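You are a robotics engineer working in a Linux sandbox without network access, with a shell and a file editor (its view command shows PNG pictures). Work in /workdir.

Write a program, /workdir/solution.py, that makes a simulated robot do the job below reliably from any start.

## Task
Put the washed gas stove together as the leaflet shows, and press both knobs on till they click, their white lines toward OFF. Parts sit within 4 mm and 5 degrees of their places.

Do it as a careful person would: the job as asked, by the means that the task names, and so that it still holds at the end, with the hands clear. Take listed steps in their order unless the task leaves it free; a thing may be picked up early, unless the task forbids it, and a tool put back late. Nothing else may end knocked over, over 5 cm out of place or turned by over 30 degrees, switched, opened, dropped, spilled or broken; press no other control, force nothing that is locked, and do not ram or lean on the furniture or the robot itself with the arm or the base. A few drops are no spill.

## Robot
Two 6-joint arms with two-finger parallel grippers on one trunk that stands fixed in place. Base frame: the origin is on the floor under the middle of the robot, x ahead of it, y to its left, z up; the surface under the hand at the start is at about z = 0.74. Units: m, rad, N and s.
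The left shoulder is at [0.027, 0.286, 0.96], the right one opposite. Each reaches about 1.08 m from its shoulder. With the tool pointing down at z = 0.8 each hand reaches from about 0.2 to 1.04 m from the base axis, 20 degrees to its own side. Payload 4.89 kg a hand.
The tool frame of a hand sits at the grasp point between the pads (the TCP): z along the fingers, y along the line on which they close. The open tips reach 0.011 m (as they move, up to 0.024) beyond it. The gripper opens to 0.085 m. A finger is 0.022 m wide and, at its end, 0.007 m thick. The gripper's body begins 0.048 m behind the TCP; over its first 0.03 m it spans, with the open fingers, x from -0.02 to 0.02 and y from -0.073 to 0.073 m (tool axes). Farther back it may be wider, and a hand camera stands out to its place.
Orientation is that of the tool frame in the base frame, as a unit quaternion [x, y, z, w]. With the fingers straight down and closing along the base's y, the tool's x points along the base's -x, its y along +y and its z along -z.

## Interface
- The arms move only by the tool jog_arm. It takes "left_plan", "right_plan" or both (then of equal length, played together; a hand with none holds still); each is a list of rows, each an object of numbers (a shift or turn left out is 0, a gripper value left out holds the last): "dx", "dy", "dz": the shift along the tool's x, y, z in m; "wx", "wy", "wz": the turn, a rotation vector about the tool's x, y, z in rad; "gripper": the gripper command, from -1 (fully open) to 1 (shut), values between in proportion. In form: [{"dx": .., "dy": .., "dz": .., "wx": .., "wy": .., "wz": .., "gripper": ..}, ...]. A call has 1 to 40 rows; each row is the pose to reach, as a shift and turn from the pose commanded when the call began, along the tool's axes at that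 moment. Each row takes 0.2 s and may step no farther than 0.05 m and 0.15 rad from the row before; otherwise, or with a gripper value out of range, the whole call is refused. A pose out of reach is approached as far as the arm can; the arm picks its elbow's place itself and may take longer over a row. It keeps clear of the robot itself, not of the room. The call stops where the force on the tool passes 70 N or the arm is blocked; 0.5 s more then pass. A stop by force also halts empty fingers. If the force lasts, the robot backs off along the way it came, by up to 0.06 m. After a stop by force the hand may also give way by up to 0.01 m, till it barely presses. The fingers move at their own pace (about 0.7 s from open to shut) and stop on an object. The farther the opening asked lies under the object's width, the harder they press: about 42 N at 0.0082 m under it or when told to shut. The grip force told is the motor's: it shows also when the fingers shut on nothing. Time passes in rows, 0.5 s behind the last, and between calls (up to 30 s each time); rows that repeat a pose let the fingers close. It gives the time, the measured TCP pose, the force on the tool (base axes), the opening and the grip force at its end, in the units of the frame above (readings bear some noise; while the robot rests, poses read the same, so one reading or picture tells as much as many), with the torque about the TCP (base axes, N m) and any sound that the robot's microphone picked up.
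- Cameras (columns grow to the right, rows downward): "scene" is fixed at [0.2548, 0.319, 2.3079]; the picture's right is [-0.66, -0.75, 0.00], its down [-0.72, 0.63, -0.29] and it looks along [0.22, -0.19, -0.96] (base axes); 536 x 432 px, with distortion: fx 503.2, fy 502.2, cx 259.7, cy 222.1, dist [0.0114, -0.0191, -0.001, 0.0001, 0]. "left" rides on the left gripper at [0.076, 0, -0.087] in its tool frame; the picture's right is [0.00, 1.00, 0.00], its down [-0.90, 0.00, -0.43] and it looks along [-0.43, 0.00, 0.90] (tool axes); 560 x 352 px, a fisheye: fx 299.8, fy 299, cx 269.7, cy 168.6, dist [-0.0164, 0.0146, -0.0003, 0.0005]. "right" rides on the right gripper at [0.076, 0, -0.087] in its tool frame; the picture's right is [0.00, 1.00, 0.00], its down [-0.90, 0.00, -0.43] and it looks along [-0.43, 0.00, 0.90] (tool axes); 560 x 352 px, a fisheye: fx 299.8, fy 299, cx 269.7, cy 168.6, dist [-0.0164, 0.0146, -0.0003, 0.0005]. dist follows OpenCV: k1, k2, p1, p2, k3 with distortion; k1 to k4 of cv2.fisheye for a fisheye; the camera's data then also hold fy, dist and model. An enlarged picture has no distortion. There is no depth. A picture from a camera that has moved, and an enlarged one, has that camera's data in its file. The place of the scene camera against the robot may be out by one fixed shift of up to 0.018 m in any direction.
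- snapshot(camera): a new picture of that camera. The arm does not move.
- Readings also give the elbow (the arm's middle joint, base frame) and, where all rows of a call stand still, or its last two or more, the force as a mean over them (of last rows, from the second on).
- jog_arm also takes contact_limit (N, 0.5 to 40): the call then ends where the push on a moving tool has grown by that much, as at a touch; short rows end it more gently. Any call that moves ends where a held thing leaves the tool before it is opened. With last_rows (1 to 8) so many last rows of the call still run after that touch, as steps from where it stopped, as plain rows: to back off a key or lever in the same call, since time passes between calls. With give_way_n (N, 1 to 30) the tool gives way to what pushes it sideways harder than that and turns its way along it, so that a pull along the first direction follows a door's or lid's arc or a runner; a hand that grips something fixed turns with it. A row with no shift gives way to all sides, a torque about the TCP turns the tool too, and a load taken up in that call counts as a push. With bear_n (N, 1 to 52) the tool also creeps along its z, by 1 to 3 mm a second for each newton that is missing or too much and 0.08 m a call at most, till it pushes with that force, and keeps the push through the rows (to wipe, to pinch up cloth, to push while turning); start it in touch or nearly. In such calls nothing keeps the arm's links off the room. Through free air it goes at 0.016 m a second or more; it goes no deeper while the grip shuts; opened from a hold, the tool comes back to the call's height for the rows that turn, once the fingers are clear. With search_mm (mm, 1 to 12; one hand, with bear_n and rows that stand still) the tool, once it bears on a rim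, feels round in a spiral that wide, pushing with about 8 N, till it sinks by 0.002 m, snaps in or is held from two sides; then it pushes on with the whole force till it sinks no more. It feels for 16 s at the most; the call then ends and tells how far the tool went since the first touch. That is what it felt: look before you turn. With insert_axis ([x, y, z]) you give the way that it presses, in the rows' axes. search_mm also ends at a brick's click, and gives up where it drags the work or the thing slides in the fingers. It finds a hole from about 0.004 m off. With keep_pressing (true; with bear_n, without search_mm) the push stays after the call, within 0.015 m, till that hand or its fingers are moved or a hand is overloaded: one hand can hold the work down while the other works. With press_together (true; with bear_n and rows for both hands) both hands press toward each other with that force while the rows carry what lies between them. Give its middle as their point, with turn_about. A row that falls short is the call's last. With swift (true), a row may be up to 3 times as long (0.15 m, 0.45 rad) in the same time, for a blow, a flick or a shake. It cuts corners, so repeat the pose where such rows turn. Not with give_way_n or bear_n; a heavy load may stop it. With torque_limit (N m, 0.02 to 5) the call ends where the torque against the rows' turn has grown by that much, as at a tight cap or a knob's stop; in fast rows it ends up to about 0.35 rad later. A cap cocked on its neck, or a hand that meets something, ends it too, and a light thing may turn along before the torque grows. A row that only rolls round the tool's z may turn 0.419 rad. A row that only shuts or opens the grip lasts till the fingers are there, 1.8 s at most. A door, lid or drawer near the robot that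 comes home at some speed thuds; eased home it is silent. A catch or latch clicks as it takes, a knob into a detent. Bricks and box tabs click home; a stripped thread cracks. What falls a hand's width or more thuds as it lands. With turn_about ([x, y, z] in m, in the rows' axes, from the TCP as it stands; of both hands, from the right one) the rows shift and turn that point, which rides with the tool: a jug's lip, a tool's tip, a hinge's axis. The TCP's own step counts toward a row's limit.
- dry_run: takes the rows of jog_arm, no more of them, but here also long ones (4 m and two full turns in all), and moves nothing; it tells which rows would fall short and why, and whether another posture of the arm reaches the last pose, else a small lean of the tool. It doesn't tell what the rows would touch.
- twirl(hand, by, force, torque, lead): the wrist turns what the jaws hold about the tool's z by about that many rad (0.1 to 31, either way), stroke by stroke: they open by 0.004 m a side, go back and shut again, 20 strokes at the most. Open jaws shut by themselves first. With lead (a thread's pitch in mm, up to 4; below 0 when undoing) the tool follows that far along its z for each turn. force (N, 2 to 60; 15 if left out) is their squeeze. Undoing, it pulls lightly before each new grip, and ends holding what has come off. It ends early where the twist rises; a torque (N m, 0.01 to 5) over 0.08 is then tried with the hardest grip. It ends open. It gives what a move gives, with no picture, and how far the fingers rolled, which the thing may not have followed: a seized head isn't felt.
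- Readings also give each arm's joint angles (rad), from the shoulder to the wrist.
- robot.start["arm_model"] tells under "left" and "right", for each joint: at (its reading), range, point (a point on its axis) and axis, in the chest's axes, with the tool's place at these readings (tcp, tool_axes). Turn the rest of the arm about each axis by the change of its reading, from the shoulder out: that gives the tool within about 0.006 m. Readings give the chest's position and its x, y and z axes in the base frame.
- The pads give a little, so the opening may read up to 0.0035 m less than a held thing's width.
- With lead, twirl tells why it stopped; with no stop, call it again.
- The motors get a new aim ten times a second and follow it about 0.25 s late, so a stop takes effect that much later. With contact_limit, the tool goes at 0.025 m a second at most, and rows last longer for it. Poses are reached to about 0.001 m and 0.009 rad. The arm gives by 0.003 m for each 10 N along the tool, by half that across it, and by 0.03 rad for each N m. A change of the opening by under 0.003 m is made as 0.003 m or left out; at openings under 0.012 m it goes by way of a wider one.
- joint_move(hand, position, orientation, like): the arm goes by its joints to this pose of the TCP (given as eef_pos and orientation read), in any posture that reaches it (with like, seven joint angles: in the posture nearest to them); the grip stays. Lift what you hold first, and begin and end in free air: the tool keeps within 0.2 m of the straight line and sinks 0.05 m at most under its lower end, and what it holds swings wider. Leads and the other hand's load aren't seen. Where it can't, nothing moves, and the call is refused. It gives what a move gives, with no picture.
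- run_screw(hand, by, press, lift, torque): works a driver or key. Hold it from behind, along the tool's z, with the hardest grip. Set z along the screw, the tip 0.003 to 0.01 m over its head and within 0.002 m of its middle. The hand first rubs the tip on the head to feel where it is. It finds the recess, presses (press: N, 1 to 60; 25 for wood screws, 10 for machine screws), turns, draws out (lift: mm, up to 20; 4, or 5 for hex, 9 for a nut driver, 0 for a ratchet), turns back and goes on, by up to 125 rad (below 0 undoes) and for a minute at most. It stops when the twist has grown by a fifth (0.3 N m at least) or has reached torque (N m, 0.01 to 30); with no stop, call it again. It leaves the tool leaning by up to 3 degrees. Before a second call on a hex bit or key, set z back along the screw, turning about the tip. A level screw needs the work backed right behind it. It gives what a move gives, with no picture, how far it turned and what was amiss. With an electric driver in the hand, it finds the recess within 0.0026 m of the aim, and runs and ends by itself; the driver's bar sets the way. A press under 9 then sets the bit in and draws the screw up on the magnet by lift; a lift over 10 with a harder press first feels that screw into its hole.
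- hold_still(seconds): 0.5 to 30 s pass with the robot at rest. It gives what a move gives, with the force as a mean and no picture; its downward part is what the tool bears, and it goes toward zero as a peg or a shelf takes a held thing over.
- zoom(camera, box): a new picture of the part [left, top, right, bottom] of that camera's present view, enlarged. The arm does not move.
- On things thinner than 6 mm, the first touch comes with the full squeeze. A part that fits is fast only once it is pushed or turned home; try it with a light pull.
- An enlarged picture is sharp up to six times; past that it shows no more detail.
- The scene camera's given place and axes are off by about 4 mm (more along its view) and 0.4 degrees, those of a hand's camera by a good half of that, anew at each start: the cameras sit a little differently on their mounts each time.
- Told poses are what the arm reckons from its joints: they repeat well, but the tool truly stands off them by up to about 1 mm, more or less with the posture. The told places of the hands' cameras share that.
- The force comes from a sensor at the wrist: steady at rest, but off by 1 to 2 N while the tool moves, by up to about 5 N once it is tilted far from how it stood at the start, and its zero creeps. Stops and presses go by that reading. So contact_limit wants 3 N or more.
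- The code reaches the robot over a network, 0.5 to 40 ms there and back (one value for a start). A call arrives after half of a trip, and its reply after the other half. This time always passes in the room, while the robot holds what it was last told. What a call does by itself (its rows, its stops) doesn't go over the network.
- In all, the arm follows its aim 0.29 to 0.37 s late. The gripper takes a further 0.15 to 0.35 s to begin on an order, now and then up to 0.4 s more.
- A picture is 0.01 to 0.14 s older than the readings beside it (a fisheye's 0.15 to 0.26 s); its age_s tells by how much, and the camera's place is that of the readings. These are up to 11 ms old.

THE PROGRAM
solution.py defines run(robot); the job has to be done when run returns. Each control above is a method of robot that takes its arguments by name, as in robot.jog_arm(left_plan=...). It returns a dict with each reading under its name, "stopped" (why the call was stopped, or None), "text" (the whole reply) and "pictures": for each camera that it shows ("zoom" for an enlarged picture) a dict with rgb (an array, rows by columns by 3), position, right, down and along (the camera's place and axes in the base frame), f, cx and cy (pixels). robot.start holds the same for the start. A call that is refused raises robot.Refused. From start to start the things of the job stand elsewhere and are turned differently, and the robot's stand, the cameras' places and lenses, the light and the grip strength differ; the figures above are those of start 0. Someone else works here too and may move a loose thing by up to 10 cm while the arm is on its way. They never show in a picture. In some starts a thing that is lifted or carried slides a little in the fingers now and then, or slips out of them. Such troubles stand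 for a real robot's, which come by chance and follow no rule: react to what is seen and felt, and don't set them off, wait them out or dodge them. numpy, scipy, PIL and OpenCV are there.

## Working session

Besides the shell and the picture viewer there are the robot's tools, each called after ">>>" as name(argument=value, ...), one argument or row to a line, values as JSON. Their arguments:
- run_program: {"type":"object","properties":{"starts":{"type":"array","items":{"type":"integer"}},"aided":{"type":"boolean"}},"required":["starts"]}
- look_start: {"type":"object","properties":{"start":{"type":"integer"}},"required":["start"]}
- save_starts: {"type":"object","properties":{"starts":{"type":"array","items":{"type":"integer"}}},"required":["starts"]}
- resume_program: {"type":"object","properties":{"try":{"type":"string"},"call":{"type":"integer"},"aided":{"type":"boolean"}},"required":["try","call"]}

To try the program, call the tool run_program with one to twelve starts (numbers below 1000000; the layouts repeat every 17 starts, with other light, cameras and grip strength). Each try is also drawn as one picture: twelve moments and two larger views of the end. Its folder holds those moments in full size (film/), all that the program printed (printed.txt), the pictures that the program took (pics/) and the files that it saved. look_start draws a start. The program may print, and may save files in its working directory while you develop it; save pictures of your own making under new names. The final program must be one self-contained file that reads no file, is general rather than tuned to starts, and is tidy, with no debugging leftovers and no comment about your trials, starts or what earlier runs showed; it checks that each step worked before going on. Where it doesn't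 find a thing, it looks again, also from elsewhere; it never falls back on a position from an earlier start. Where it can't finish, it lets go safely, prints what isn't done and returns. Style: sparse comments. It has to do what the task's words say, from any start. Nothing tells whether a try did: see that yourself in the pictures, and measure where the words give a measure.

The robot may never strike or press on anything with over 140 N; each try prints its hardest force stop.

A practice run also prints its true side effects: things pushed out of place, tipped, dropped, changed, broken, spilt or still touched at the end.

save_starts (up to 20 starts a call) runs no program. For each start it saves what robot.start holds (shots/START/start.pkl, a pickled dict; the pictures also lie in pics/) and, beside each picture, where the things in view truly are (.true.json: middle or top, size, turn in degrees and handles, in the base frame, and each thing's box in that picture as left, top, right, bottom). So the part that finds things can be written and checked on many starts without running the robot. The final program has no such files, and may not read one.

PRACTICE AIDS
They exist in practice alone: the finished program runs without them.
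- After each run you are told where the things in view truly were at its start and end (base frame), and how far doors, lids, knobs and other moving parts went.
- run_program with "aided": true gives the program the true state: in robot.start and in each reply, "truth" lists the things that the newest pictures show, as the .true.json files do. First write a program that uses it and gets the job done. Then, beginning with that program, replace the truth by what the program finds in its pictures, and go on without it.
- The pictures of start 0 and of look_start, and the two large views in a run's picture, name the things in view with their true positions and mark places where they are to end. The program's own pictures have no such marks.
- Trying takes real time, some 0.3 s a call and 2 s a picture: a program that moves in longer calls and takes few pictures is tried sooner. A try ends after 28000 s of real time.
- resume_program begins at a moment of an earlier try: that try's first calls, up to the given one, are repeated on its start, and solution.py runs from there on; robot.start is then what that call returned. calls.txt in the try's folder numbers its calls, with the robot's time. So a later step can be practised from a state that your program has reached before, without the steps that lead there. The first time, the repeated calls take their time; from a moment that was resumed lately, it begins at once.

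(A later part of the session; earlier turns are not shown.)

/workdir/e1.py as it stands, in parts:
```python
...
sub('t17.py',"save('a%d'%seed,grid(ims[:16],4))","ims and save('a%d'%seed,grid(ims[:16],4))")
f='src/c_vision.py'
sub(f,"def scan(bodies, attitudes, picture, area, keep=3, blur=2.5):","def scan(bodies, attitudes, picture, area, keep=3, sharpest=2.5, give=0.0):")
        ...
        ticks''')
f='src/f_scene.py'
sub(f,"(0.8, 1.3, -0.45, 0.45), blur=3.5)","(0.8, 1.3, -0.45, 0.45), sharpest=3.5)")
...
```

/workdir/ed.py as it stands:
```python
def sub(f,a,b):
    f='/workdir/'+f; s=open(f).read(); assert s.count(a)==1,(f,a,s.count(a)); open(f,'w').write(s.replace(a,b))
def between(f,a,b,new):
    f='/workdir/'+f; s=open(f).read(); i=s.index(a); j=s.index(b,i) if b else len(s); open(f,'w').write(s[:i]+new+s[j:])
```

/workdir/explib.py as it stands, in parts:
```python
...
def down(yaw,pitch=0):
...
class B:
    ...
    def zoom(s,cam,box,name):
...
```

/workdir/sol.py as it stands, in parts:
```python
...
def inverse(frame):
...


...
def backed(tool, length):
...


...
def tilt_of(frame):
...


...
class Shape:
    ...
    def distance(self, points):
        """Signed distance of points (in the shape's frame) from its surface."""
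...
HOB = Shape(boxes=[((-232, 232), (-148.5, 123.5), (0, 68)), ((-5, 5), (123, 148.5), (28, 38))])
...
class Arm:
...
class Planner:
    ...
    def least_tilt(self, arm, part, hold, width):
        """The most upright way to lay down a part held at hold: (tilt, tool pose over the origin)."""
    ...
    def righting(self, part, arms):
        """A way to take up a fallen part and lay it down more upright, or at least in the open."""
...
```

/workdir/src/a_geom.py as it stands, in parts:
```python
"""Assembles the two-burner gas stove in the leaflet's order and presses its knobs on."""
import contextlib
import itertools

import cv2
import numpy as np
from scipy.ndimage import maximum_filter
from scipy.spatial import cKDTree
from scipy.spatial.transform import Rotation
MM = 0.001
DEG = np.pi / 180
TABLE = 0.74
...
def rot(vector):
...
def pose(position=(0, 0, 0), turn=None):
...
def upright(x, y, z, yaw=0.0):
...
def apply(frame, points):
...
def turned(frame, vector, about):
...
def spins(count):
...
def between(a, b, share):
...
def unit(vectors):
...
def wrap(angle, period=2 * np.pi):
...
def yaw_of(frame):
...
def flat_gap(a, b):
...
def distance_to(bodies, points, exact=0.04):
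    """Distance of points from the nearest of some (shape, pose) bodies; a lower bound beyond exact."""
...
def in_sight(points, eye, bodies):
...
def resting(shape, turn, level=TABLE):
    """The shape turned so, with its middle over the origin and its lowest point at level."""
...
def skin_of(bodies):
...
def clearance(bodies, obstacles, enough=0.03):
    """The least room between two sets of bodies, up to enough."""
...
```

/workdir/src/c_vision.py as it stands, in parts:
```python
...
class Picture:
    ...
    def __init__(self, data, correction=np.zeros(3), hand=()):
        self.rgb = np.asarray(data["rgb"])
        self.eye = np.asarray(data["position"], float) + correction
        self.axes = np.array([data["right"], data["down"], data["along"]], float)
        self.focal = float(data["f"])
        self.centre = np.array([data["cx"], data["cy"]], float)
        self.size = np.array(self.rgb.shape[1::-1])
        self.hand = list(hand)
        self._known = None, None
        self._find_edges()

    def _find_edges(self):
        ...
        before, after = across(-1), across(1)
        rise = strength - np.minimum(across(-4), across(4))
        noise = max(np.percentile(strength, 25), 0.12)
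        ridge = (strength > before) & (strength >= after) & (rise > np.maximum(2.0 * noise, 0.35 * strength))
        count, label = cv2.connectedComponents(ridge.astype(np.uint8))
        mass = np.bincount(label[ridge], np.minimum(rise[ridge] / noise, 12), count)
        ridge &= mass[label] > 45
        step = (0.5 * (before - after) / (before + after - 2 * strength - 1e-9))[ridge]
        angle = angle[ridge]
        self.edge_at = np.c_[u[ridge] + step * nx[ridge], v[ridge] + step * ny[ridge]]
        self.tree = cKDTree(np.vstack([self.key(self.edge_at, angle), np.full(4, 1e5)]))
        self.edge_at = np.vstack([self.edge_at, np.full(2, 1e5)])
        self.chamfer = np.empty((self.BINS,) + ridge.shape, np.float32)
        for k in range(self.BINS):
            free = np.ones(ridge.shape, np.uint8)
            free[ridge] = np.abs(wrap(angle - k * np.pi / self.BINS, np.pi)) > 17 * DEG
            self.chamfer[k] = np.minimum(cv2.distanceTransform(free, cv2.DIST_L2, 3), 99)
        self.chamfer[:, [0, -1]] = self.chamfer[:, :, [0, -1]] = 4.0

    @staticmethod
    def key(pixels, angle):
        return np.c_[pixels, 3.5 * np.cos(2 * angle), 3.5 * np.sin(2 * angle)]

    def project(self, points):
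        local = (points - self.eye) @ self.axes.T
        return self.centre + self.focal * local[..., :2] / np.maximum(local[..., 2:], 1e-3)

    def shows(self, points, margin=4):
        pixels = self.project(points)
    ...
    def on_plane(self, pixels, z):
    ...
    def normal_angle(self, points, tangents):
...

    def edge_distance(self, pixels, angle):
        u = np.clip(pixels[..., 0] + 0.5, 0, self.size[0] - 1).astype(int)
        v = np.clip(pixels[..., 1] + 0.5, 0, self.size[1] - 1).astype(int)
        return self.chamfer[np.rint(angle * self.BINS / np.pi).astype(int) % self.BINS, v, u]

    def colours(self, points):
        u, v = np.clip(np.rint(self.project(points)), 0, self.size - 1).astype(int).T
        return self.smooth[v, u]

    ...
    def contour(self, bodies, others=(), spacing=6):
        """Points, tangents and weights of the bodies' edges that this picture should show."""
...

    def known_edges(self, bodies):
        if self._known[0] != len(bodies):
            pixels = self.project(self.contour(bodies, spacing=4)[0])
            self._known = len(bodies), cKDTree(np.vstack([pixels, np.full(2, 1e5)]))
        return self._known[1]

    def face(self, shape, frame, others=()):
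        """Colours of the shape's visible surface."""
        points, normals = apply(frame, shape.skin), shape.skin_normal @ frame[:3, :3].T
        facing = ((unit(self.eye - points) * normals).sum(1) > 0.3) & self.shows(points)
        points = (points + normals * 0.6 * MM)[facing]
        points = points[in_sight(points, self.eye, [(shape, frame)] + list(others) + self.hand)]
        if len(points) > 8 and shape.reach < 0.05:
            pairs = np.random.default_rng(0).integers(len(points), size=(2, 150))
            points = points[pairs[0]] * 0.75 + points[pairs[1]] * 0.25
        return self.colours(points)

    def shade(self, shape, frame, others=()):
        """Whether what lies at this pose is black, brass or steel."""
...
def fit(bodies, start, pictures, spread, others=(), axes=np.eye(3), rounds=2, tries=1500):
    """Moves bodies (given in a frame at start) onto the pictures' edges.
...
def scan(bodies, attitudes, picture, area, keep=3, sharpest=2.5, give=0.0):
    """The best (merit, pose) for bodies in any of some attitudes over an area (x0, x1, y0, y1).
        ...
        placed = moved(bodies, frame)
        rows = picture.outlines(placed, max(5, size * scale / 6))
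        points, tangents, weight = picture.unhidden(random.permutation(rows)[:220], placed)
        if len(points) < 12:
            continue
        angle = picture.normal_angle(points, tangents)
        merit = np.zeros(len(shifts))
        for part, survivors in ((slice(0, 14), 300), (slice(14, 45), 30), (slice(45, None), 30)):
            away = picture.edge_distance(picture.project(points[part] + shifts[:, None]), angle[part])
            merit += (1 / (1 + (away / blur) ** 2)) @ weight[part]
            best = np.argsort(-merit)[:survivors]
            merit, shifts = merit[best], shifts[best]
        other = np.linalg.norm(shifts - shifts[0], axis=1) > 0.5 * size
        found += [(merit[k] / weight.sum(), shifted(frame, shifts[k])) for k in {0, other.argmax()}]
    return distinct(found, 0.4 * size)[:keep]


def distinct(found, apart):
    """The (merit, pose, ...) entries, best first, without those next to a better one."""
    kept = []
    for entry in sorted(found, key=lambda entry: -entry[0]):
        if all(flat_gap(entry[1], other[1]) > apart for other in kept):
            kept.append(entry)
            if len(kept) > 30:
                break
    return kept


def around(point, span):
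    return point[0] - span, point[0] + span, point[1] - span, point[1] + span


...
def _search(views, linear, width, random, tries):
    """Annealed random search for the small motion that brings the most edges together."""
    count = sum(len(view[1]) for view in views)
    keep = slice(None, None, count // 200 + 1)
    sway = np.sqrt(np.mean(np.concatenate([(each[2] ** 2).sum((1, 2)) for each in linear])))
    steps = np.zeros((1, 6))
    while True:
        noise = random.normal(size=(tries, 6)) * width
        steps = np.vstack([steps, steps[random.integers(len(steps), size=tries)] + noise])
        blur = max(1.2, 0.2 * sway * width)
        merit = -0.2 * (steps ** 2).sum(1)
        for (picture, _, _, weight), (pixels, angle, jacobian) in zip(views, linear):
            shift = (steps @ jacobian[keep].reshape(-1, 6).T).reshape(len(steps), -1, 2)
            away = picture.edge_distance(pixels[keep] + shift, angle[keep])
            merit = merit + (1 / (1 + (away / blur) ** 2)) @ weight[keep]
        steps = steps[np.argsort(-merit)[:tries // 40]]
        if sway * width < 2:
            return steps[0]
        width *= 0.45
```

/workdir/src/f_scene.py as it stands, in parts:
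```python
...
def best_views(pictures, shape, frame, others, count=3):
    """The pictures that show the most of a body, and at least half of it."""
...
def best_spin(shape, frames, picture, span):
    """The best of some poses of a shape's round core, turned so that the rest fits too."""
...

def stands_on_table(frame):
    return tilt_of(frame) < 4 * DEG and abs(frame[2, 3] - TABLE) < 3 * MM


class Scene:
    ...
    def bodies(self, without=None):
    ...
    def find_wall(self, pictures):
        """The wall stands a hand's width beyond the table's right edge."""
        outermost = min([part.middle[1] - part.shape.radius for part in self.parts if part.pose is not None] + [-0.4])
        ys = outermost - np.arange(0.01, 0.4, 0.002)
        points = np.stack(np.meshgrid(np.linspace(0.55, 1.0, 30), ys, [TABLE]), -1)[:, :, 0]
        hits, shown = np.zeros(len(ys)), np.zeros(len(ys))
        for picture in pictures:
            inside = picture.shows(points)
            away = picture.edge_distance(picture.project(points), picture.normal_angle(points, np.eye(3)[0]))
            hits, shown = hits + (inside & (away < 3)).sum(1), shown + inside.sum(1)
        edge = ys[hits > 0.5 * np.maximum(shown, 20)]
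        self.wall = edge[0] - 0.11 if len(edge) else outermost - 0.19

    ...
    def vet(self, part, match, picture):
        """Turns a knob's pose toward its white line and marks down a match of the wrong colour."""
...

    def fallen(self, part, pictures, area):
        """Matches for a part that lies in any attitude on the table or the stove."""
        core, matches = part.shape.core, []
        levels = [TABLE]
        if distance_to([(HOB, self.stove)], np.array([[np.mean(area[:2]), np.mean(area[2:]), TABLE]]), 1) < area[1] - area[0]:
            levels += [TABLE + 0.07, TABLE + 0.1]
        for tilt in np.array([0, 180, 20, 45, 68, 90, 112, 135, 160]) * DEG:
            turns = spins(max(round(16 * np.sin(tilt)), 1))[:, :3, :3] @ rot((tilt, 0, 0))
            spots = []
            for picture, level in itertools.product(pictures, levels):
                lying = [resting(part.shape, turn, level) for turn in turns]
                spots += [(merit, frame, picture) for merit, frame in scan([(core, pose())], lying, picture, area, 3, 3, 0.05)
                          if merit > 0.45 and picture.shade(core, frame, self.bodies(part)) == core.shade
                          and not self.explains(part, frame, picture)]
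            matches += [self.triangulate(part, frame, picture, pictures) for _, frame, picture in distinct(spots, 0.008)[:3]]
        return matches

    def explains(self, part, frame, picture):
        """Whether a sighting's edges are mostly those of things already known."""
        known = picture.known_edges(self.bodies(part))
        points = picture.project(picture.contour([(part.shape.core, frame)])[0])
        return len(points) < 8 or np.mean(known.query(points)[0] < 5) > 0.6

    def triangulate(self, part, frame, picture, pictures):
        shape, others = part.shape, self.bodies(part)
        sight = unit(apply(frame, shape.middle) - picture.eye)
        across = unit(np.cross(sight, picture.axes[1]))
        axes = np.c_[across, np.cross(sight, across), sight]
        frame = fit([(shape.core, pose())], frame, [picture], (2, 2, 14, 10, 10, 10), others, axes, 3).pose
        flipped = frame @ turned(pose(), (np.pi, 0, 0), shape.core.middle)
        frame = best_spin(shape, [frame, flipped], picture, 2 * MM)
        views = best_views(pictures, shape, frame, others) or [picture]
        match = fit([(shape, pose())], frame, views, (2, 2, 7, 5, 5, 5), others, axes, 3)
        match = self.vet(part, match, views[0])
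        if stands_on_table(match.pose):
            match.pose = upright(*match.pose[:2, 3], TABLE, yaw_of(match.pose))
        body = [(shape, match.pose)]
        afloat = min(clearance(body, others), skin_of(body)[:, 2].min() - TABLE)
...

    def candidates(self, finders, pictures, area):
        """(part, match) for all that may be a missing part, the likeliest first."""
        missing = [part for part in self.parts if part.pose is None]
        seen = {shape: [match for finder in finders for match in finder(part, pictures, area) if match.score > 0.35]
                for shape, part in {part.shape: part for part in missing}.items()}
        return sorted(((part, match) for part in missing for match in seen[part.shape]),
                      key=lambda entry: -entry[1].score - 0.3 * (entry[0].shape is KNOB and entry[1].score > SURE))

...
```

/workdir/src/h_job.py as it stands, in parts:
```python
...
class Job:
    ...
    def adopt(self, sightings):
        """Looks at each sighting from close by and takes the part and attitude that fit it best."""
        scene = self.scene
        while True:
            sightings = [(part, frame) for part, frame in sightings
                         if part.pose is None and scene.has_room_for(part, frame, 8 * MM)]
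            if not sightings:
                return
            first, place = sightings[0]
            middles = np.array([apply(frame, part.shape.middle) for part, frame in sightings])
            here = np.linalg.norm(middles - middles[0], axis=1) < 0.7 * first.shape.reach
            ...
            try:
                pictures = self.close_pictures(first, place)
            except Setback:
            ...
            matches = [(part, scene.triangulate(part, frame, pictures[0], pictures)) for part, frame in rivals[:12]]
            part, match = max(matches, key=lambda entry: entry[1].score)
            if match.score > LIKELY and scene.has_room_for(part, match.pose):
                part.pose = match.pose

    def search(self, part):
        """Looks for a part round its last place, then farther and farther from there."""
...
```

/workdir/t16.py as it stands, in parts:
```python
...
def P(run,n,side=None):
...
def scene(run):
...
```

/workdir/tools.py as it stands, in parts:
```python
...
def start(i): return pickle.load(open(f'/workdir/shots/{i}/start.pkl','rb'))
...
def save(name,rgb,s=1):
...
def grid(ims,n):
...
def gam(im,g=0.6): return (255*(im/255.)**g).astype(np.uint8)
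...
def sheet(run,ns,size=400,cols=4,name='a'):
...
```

View /workdir/v/a1.png

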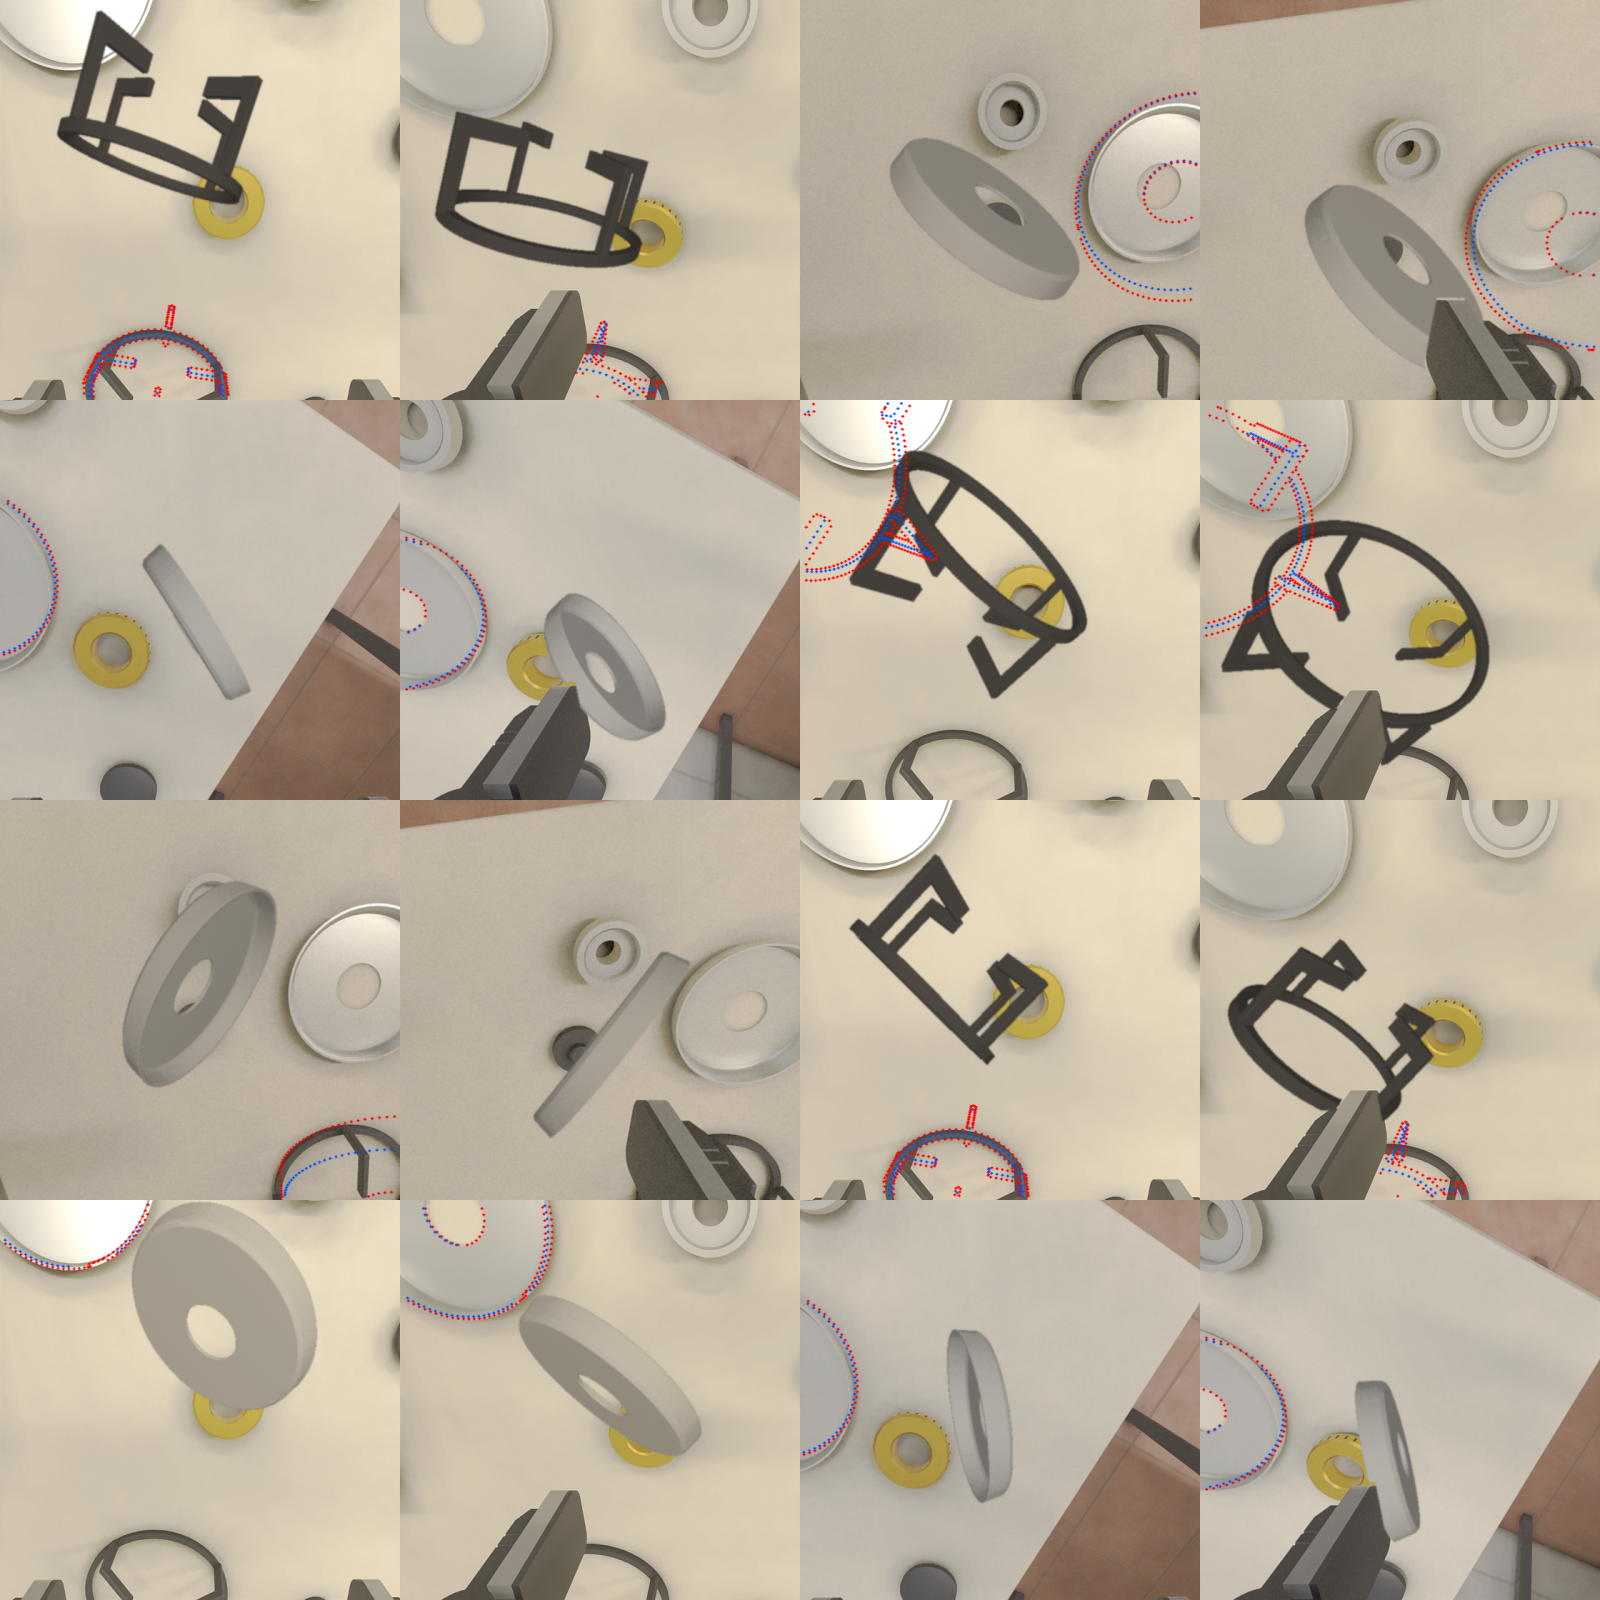

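```bash
cd /workdir; cat > e2.py <<'E'
from ed import *
f='src/c_vision.py'
sub('src/a_geom.py',"import contextlib\n","import contextlib\nimport copy\n")
sub('src/a_geom.py',"from scipy.ndimage import maximum_filter\n","")
sub(f,"        self._known = None, None\n        self._find_edges()\n","        self._index(*self._find_edges())\n")
between(f,"        angle = angle[ridge]\n","    @staticmethod\n    def key",'''        return np.c_[u[ridge] + step * nx[ridge], v[ridge] + step * ny[ridge]], angle[ridge]

    def _index(self, pixels, angle):
        """Sets up quick ways to the nearest edge of a given direction."""
        self.edge_at, self.edge_angle = np.vstack([pixels, np.full(2, 1e5)]), np.r_[angle, 0]
        self.tree = cKDTree(self.key(self.edge_at, self.edge_angle))
        u, v = np.clip(np.rint(pixels), 0, self.size - 1).astype(int).T
        self.chamfer = np.full((self.BINS, *self.size[::-1]), np.nan, np.float32)
        for k in range(self.BINS):
            free = np.ones(self.size[::-1], np.uint8)
            free[v, u] = np.abs(wrap(angle - k * np.pi / self.BINS, np.pi)) > 17 * DEG
            self.chamfer[k, 1:-1, 1:-1] = np.minimum(cv2.distanceTransform(free, cv2.DIST_L2, 3), 99)[1:-1, 1:-1]

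    def unexplained(self, bodies):
        """A copy without the edges of the hand and of these bodies."""
        points, tangents, _ = self.contour(bodies, spacing=4)
        known = cKDTree(np.vstack([self.key(self.project(points), self.normal_angle(points, tangents)), np.full(4, 1e6)]))
        pixels, angle = self.edge_at[:-1], self.edge_angle[:-1]
        new = known.query(self.key(pixels, angle))[0] > 4.5
        new &= in_sight(self.on_plane(pixels, TABLE), self.eye, self.hand)
        rest = copy.copy(self)
        rest._index(pixels[new], angle[new])
        return rest

''')
between(f,"    def edge_distance(","    def colours",'''    def closeness(self, pixels, angle, blur):
        """1 on an edge of that direction, a half at blur from it, middling outside the picture."""
        u = np.clip(pixels[..., 0] + 0.5, 0, self.size[0] - 1).astype(int)
        v = np.clip(pixels[..., 1] + 0.5, 0, self.size[1] - 1).astype(int)
        away = self.chamfer[np.rint(angle * self.BINS / np.pi).astype(int) % self.BINS, v, u]
        return np.where(np.isnan(away), 0.3, 1 / (1 + (away / blur) ** 2))

''')
between(f,"    def known_edges(","    def face(","")
sub(f,'''            away = picture.edge_distance(picture.project(points[part] + shifts[:, None]), angle[part])
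            merit += (1 / (1 + (away / blur) ** 2)) @ weight[part]
''','''            merit += picture.closeness(picture.project(points[part] + shifts[:, None]), angle[part], blur) @ weight[part]
''')
sub(f,'''            away = picture.edge_distance(pixels[keep] + shift, angle[keep])
            merit = merit + (1 / (1 + (away / blur) ** 2)) @ weight[keep]
''','''            merit = merit + picture.closeness(pixels[keep] + shift, angle[keep], blur) @ weight[keep]
''')
f='src/f_scene.py'
sub(f,'''            inside = picture.shows(points)
            away = picture.edge_distance(picture.project(points), picture.normal_angle(points, np.eye(3)[0]))
            hits, shown = hits + (inside & (away < 3)).sum(1), shown + inside.sum(1)
''','''            near = picture.closeness(picture.project(points), picture.normal_angle(points, np.eye(3)[0]), 3)
            hits, shown = hits + (near > 0.5).sum(1), shown + picture.shows(points).sum(1)
''')
between(f,"    def fallen(","    def candidates(",'''    def fallen(self, part, pictures, area):
        """Matches for a part that lies in any attitude on the table or the stove."""
        core, others, rough = part.shape.core, self.bodies(part), []
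        centre = np.array([[np.mean(area[:2]), np.mean(area[2:]), TABLE]])
        near_stove = distance_to([(HOB, self.stove)], centre, 1) < area[1] - area[0]
        levels = (TABLE, TABLE + 0.07, TABLE + 0.1) if near_stove else (TABLE,)
        views = [picture.unexplained(others) for picture in pictures]
        for tilt in np.array([0, 180, 20, 45, 68, 90, 110, 135, 160]) * DEG:
            turns = spins(max(round(16 * np.sin(tilt)), 1))[:, :3, :3] @ rot((tilt, 0, 0))
            for view, picture in zip(views, pictures):
                lying = [resting(part.shape, turn, level) for turn in turns for level in levels]
                for merit, frame in scan([(core, pose())], lying, view, area, 3, 3, 0.05):
                    if merit > 0.4:
                        match = fit([(core, pose())], frame, [view], (3, 3, 14, 10, 10, 10), others,
                                    sight_axes(picture, apply(frame, core.middle)), 2, 700)
                        if match.score > 0.3 and picture.shade(core, match.pose, others) == core.shade:
                            rough.append((match.score * match.count ** 0.25, match.pose, picture))
        return [self.triangulate(part, frame, picture, pictures) for _, frame, picture in distinct(rough, 0.008, 0.3)[:10]]

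    def triangulate(self, part, frame, picture, pictures):
        """Fits a part in all six freedoms, from one picture first; poses that nothing bears are marked down."""
        shape, others = part.shape, self.bodies(part)
        axes = sight_axes(picture, apply(frame, shape.middle))
        frame = fit([(shape.core, pose())], frame, [picture], (2, 2, 14, 10, 10, 10), others, axes, 3).pose
        flipped = frame @ turned(pose(), (np.pi, 0, 0), shape.core.middle)
        frame = best_spin(shape, [frame, flipped], picture, 2 * MM)
        views = best_views(pictures, shape, frame, others) or [picture]
        match = fit([(shape, pose())], frame, views, (2, 2, 7, 5, 5, 5), others, axes, 3)
        match = self.vet(part, match, views[0])
        body = [(shape, match.pose)]
        afloat = min(clearance(body, others), skin_of(body)[:, 2].min() - TABLE)
        match.score *= np.exp(-(afloat / (0.014 if afloat > 0 else 0.009)) ** 2) * (0.8 if len(views) < 2 else 1)
        if stands_on_table(match.pose):
            match.pose = upright(*match.pose[:2, 3], TABLE, yaw_of(match.pose))
        return match

''')
sub(f,"def stands_on_table(",'''def sight_axes(picture, point):
    """Axes across and along the line of sight."""
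    sight = unit(point - picture.eye)
    across = unit(np.cross(sight, picture.axes[1]))
    return np.c_[across, np.cross(sight, across), sight]


def stands_on_table(''')
f='src/c_vision.py'
between(f,"def distinct(","def around(",'''def distinct(found, apart, askew=np.inf):
    """The (merit, pose, ...) entries, best first, without those that lie like a better one."""
    kept = []
    for entry in sorted(found, key=lambda entry: -entry[0]):
        if all(flat_gap(entry[1], other[1]) > apart or np.linalg.norm(entry[1][:3, 2] - other[1][:3, 2]) > askew
               for other in kept):
            kept.append(entry)
            if len(kept) > 30:
                break
    return kept


''')
f='src/h_job.py'
sub(f,'''            part, match = max(matches, key=lambda entry: entry[1].score)
''','''            part, match = max(matches, key=lambda entry: entry[1].score)
            # Of attitudes that fit about as well, the one that accounts for more edges is right.
            match = max((rival for other, rival in matches if other is part and rival.score > match.score - 0.2),
                        key=lambda rival: (rival.score - 0.25) * rival.count)
''')
E
python3 e2.py; ./build.sh; export OMP_NUM_THREADS=1; (python3 t17.py 1 14 "[8,9,0,1]" > o1.txt 2>&1 &  python3 t17.py 2 14 "[2,3,4,5,6,7,10,10]" > o2.txt 2>&1; wait); cat o1.txt o2.txt
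```

```text
0 large pan support lean tilt 39 rank 0 0.84 top 0.84 d0 22s
1 small pan support side tilt 105 rank 0 0.80 top 0.80 d0 36s
2 large drip pan side tilt 100 rank 0 0.86 top 0.86 d1 25s
3 small drip pan side tilt 100 rank 0 0.78 top 0.78 d1 12s
4 large pan support side tilt 105 rank 0 0.79 top 0.79 d0 34s
5 small pan support flip tilt 180 rank 0 0.81 top 0.81 d0 33s
6 large drip pan lean tilt 63 rank 1 0.67 top 0.74 d175 23s
7 small drip pan lean tilt 155 rank 0 0.79 top 0.79 d1 11s
8 large pan support lean tilt 146 rank 0 0.82 top 0.82 d0 33s
9 small pan support side tilt 105 rank -1 0.00 top 0.38 d193 32s
10 large drip pan lean tilt 130 rank 0 0.83 top 0.83 d0 24s
11 small drip pan lean tilt 73 rank 0 0.79 top 0.79 d0 11s
12 large pan support lean tilt 117 rank 0 0.82 top 0.82 d0 31s
13 small pan support side tilt 105 rank 0 0.81 top 0.81 d0 17s
good 13 of 14
0 large burner base lean tilt 52 rank 0 0.73 top 0.73 d0 16s
1 small burner base side tilt 60 rank 0 0.74 top 0.74 d1 16s
2 large flame ring flip tilt 180 rank 0 0.80 top 0.80 d1 38s
3 small flame ring lean tilt 31 rank 0 0.80 top 0.80 d0 39s
4 large burner cap side tilt 90 rank 0 0.82 top 0.82 d0 33s
5 small burner cap lean tilt 105 rank -1 0.00 top 0.34 d5 11s
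6 first knob lean tilt 165 rank 0 0.84 top 0.84 d0 15s
7 first knob lean tilt 108 rank 0 0.68 top 0.68 d0 35s
8 large burner base lean tilt 134 rank 0 0.79 top 0.79 d1 36s
9 small burner base lean tilt 38 rank 0 0.71 top 0.71 d0 38s
10 large flame ring lean tilt 90 rank 2 0.70 top 0.76 d67 35s
11 small flame ring side tilt 90 rank 0 0.71 top 0.71 d0 37s
12 large burner cap side tilt 32 rank 0 0.95 top 0.95 d0 31s
13 small burner cap side tilt 32 rank 0 0.87 top 0.87 d0 32s
good 13 of 14
```

```bash
cd /workdir; cat > t18.py <<'E'
from t16 import *
def rank(run,ns,k,xy):
    sc=scene(run); part=sc.parts[k]; pics=[P(run,n) for n in ns]
    fr=[upright(*xy,TABLE),pose((*xy,TABLE+part.shape.height),rot((np.pi,0,0)))]
    ms=[sc.triangulate(part,f,pics[0],pics) for f in fr]
    print(run,ns,' | '.join('t%.0f %.2f n%d ev %.0f z%.1f'%(tilt_of(m.pose)/DEG,m.score,m.count,(m.score-.25)*m.count,1000*(apply(m.pose,part.shape.middle)[2]-TABLE)) for m in ms))
rank('015_start8',(42,43),7,(.590,-.486)); rank('015_start8',(46,47),7,(.657,-.480)); rank('015_start3',(90,91),7,(.719,-.251)); rank('015_start3',(94,95),7,(.679,-.387)); rank('015_start3',(102,103),7,(.679,-.387))
rank('015_start8',(34,35),4,(.627,.520)); rank('015_start8',(38,39),4,(.691,.461))
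E
python3 t18.py; grep -E "close.*cap" runs/012_start*/log.txt | cut -c1-170; python3 t16.py; sed -n 54,60p runs/015_start3/calls.txt | cut -c1-600; grep -n -E "feel|STOP" runs/015_start3/log.txt | head -12
```

```text
015_start8 (42, 43) t1 0.78 n229 ev 122 z4.8 | t179 0.74 n357 ev 177 z8.9
015_start8 (46, 47) t2 0.81 n232 ev 129 z4.6 | t179 0.77 n355 ev 186 z8.7
015_start3 (90, 91) t1 0.52 n238 ev 65 z4.5 | t178 0.58 n372 ev 122 z8.0
015_start3 (94, 95) t1 0.68 n239 ev 104 z4.6 | t180 0.73 n367 ev 175 z8.8
015_start3 (102, 103) t1 0.62 n241 ev 89 z4.9 | t179 0.63 n369 ev 140 z9.1
015_start8 (34, 35) t2 0.00 n640 ev -160 z-39.4 | t180 0.88 n932 ev 587 z9.2
015_start8 (38, 39) t0 0.82 n787 ev 446 z9.0 | t168 0.17 n964 ev -75 z20.7
runs/012_start0/log.txt:[174 p49 603s]   close (521.2 -442.2 748.0) scap 0.95 t0; scap 0.64 t179; scap 0.64 t18;
runs/012_start2/log.txt:[217 p97 588s]   close (590.6 713.2 748.0) lcap 0.96 t0; lcap 0.69 t19; lcap 0.57 t180;
31.402422428131104 [(np.float64(0.79), array([ 0.594, -0.421,  0.796]), 105), (np.float64(0.22), array([ 0.589, -0.418,  0.809]), 76), (np.float64(0.0), array([ 0.53 , -0.246,  0.715]), 164), (np.float64(0.0), array([ 0.524, -0.261,  0.75 ]), 154), (np.float64(0.12), array([ 0.537, -0.253,  0.783]), 13), (np.float64(0.0), array([ 0.604, -0.451,  0.757]), 94), (np.float64(0.0), array([ 0.56 , -0.266,  0.854]), 35), (np.float64(0.0), array([ 0.564, -0.262,  0.835]), 39), (np.float64(0.02), array([ 0.528, -0.283,  0.776]), 165), (np.float64(0.0), array([ 0.636, -0.353,  0.9  ]), 135)]
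54 159.9 s jog_arm
55 161.8 s jog_arm
56 163.0 s jog_arm
57 164.1 s jog_arm
58 165.8 s jog_arm
59 168.1 s jog_arm
60 174.6 s jog_arm
8:[58 p23 166s]   feel True (-5.4 20.2 11.7) [ 2.2 -0.2 -0.4]
13:[74 p27 230s]   feel True (-8.2 35.8 21.1) [ 2.2 -0.4 -0.6]
18:[88 p31 292s]   feel True (-8.2 32.0 18.9) [ 2.1 -0.4 -0.8]
23:[103 p35 354s]   feel True (-8.6 33.2 19.8) [ 2.3 -0.1 -1.4]
28:[120 p39 418s]   feel True (-8.6 36.3 21.9) [ 2.4 -0.5 -1.1]
36:[151 p43 531s]   feel True (0.5 -0.4 3.6) [-2.1  0.4  1.1]
70:[281 p91 1307s]   feel False (0.2 0.2 -0.1) [-0.7 -1.1 -0.8]
76:[300 p95 1375s]   feel False (-0.1 -0.2 -0.3) [-0.3 -1.3 -0.8]
81:[316 p99 1434s]   feel True (-0.5 -0.1 3.2) [-0.1 -0.3 -0.7]
```

```bash
cd /workdir; cat > t19.py <<'E'
from t16 import *
import pickle
class R: start=start(3); Refused=Exception
run='015_start3'; sc=scene(run); part=sc.parts[8]; pics=[P(run,22),P(run,23)]
m=sc.triangulate(part,pose((.9228,.5136,TABLE+.0626),rot((np.pi,0,0))),pics[0],pics); part.pose=m.pose; print(m.score,part.middle)
arms=[Arm(R,'left'),Arm(R,'right')]
sc.spots=[(0,np.array([.7,.5,TABLE]))]
pl=Planner(sc); plan=pl.righting(part,arms)
print(plan.cost,plan.grip.least_tilt[0]/DEG,np.round(plan.pick,3)); print(np.round(inverse(part.pose)@plan.pick,3))
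arm=plan.arm
for b in (0,.015,.03,.045,.06):
    f=backed(plan.pick,b); print(b,[round(1000*clearance([x],[part.body]),1) for x in arm.bodies(f,plan.grip.opening)])
import matplotlib; matplotlib.use('Agg'); import matplotlib.pyplot as plt
fig,ax=plt.subplots(1,3,figsize=(18,6))
for a,(i,j) in zip(ax,((0,1),(1,2),(0,2))):
    for pts,c in ((skin_of([part.body]),'k'),(skin_of(arm.bodies(backed(plan.pick,.04),plan.grip.opening)),'r')): a.plot(pts[:,i],pts[:,j],c+'.',ms=2)
    a.set_aspect('equal')
plt.tight_layout(); plt.savefig('v/a.png',dpi=90)
sheet(run,[22,23,24,26,27,28,30,31],name='b')
E
python3 t19.py; ls runs/015_start3/film
```

```text
0.8559901809435988 [0.92275851 0.51356056 0.77270362]
11.001383726658963 35.0 [[-0.595 -0.254  0.762  0.838]
 [-0.159  0.967  0.199  0.491]
 [-0.787 -0.003 -0.616  0.782]
 [ 0.     0.     0.     1.   ]]
[[ 0.435 -0.707 -0.557  0.062]
 [ 0.435  0.707 -0.557  0.062]
 [ 0.788 -0.     0.616  0.022]
 [ 0.     0.     0.     1.   ]]
0 [np.float64(7.2), 30.0]
0.015 [np.float64(7.2), 30.0]
0.03 [np.float64(10.0), 30.0]
0.045 [np.float64(21.1), 30.0]
0.06 [30.0, 30.0]
00_0s.png
01_27s.png
02_79s.png
03_101s.png
04_175s.png
05_275s.png
06_398s.png
07_526s.png
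08_739s.png
09_924s.png
10_1200s.png
11_1479s.pngTraceback (most recent call last):
  File "/workdir/t19.py", line 13, in <module>
    import matplotlib; matplotlib.use('Agg'); import matplotlib.pyplot as plt
    ^^^^^^^^^^^^^^^^^
ModuleNotFoundError: No module named 'matplotlib'
```

```bash
cd /workdir; cat > solution.py <<'E'
import numpy as np
def run(robot):
    s=robot.start
    print({k:np.round(s[k],3).tolist() for k in ('left_eef_pos','left_orientation','left_width','left_joint angles','left_elbow')})
    print([t for t in s.get('truth',[]) if 'large pan support' in t['name']])
    r=robot.snapshot(camera='scene'); p=r['pictures']['scene']
    d=np.array(s['left_eef_pos'])-p['position']; z=d@p['along']; u=p['cx']+p['f']*(d@p['right'])/z; v=p['cy']+p['f']*(d@p['down'])/z
    robot.zoom(camera='scene',box=[int(max(u-60,0)),int(max(v-60,0)),int(u+60),int(v+60)])
    robot.snapshot(camera='left')
E
```

```text
(no output)
```

>>> resume_program(
  try="015_start3",
  call=58,
  aided=true,
)

```text
start 3: the program ran to its end; ended at 166 s after 3 calls; force stops 0; side effects: pan support large is still touched; picture: runs/016_start3/film.png
truly, at the start (base frame, m): gas stove middle [0.729, 0.095, 0.783], turned -86.0 degrees; large drip pan middle [0.692, 0.554, 0.748], turned -170.0 degrees; large burner base middle [0.54, 0.544, 0.753], turned 36.0 degrees; large flame ring middle [0.624, 0.706, 0.749], turned -6.0 degrees; large burner cap middle [0.793, 0.736, 0.748], turned -117.0 degrees; large pan support middle [0.891, 0.493, 0.771], turned -100.0 degrees; small drip pan middle [0.538, -0.251, 0.748], turned -87.0 degrees; small burner base middle [0.489, -0.416, 0.753], turned 47.0 degrees; small flame ring middle [0.722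, -0.295, 0.749], turned 124.0 degrees; small burner cap middle [0.683, -0.217, 0.748], turned 62.0 degrees; small pan support middle [0.867, -0.354, 0.771], turned 179.0 degrees; stove knob middle [0.919, 0.644, 0.754], turned 45.0 degrees; stove knob middle [0.857, -0.223, 0.754], turned -101.0 degrees
truly, at the end (base frame, m): gas stove middle [0.729, 0.095, 0.783], turned -86.0 degrees; large drip pan middle [0.688, 0.552, 0.748], turned -170.0 degrees; large burner base middle [0.54, 0.544, 0.753], turned 36.0 degrees; large flame ring middle [0.624, 0.706, 0.749], turned -6.0 degrees; large burner cap middle [0.793, 0.736, 0.748], turned -117.0 degrees; large pan support middle [0.929, 0.487, 0.771], turned 59.0 degrees; small drip pan middle [0.538, -0.251, 0.748], turned -87.0 degrees; small burner base middle [0.489, -0.416, 0.753], turned 47.0 degrees; small flame ring middle [0.722, -0.295, 0.749], turned 124.0 degrees; small burner cap middle [0.683, -0.217, 0.748], turned 62.0 degrees; small pan support middle [0.867, -0.354, 0.771], turned 179.0 degrees; stove knob middle [0.919, 0.644, 0.754], turned 45.0 degrees; stove knob middle [0.857, -0.223, 0.754], turned -101.0 degrees
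{'left_eef_pos': [0.932, 0.478, 0.787], 'left_orientation': [0.685, -0.53, 0.396, 0.305], 'left_width': 0.018, 'left_joint angles': [-0.466, 1.22, 0.0, 0.785, 1.66, 0.56, 1.168], 'left_elbow': [0.42, 0.593, 1.106]}
[{'name': 'large pan support', 'centre': [0.929, 0.487, 0.772], 'size': [0.151, 0.151, 0.063], 'yaw': 59.0, 'tilt': 180, 'foot_top_z': [0.74, 0.803]}]
```

```bash
cd /workdir; ls runs/016_start3/pics | tail; python3 -c "
from tools import *
import glob
fs=sorted(glob.glob('runs/016_start3/pics/*.png'))[-2:]
ims=[cv2.resize(gam(cv2.imread(f)[...,::-1]),None,fx=s,fy=s) for f,s in zip(fs,(1,1.6))]
save('a',grid(ims,2))"
```

```text
074_scene.json
074_scene.png
075_zoom.json
075_zoom.png
076_left.json
076_left.png
```

View /workdir/v/a.png

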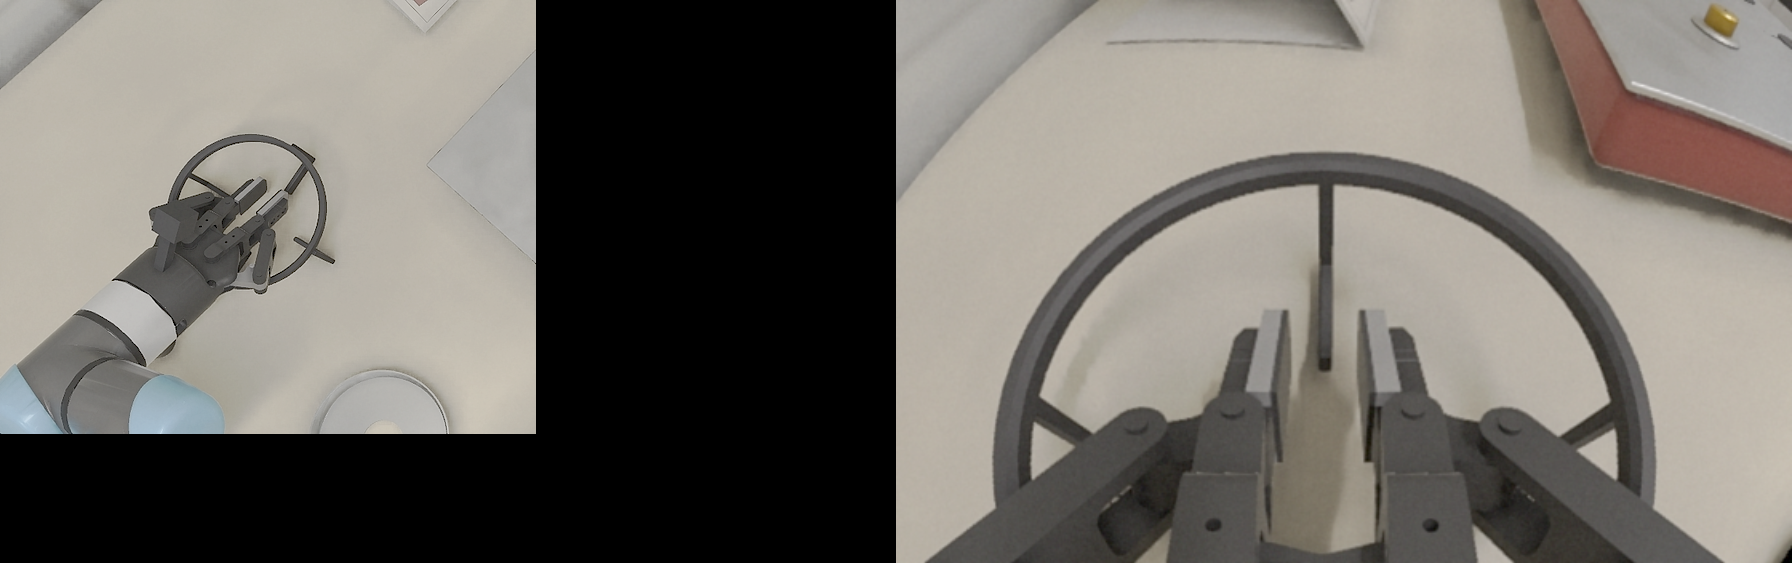

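```bash
cd /workdir; cat > t19.py <<'E'
from t16 import *
class R: start=start(3); Refused=Exception
run='015_start3'; sc=scene(run); part=sc.parts[8]; pics=[P(run,22),P(run,23)]
m=sc.triangulate(part,pose((.9228,.5136,TABLE+.0626),rot((np.pi,0,0))),pics[0],pics); part.pose=m.pose; print(m.score,part.middle)
arm=Arm(R,'left')
pick=pose((0.937,0.458,0.775),Rotation.from_quat([0.685,-0.53,0.396,0.305]).as_matrix())
print(np.round(inverse(part.pose)@pick,3))
for b in (0,.015,.03,.045,.06):
    f=backed(pick,b); print(b,[round(1000*clearance([x],[part.body]),1) for x in arm.bodies(f,.0187)])
    q=apply(inverse(f),skin_of([part.body])); d=arm.shape(.0187).distance(q); print(np.round(q[d.argmin()]*1000),d.min())
E
python3 t19.py
```

```text
0.8559901809435988 [0.92275851 0.51356056 0.77270362]
[[ 0.358  0.705  0.612  0.041]
 [-0.353  0.709 -0.611 -0.04 ]
 [-0.864  0.003  0.503  0.029]
 [ 0.     0.     0.     1.   ]]
0 [np.float64(-8.7), 30.0]
[ -35.   34. -119.] -0.008689062132253171
0.015 [np.float64(-10.7), 30.0]
[-29. -51. -93.] -0.010742278781976942
0.03 [np.float64(-10.7), 30.0]
[-29. -51. -78.] -0.010742278781976942
0.045 [np.float64(-5.6), 30.0]
[-34. -38. -72.] -0.005613150512382058
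0.06 [np.float64(-0.5), 30.0]
[-40.   2. -66.] -9.566141554313151e-05
```

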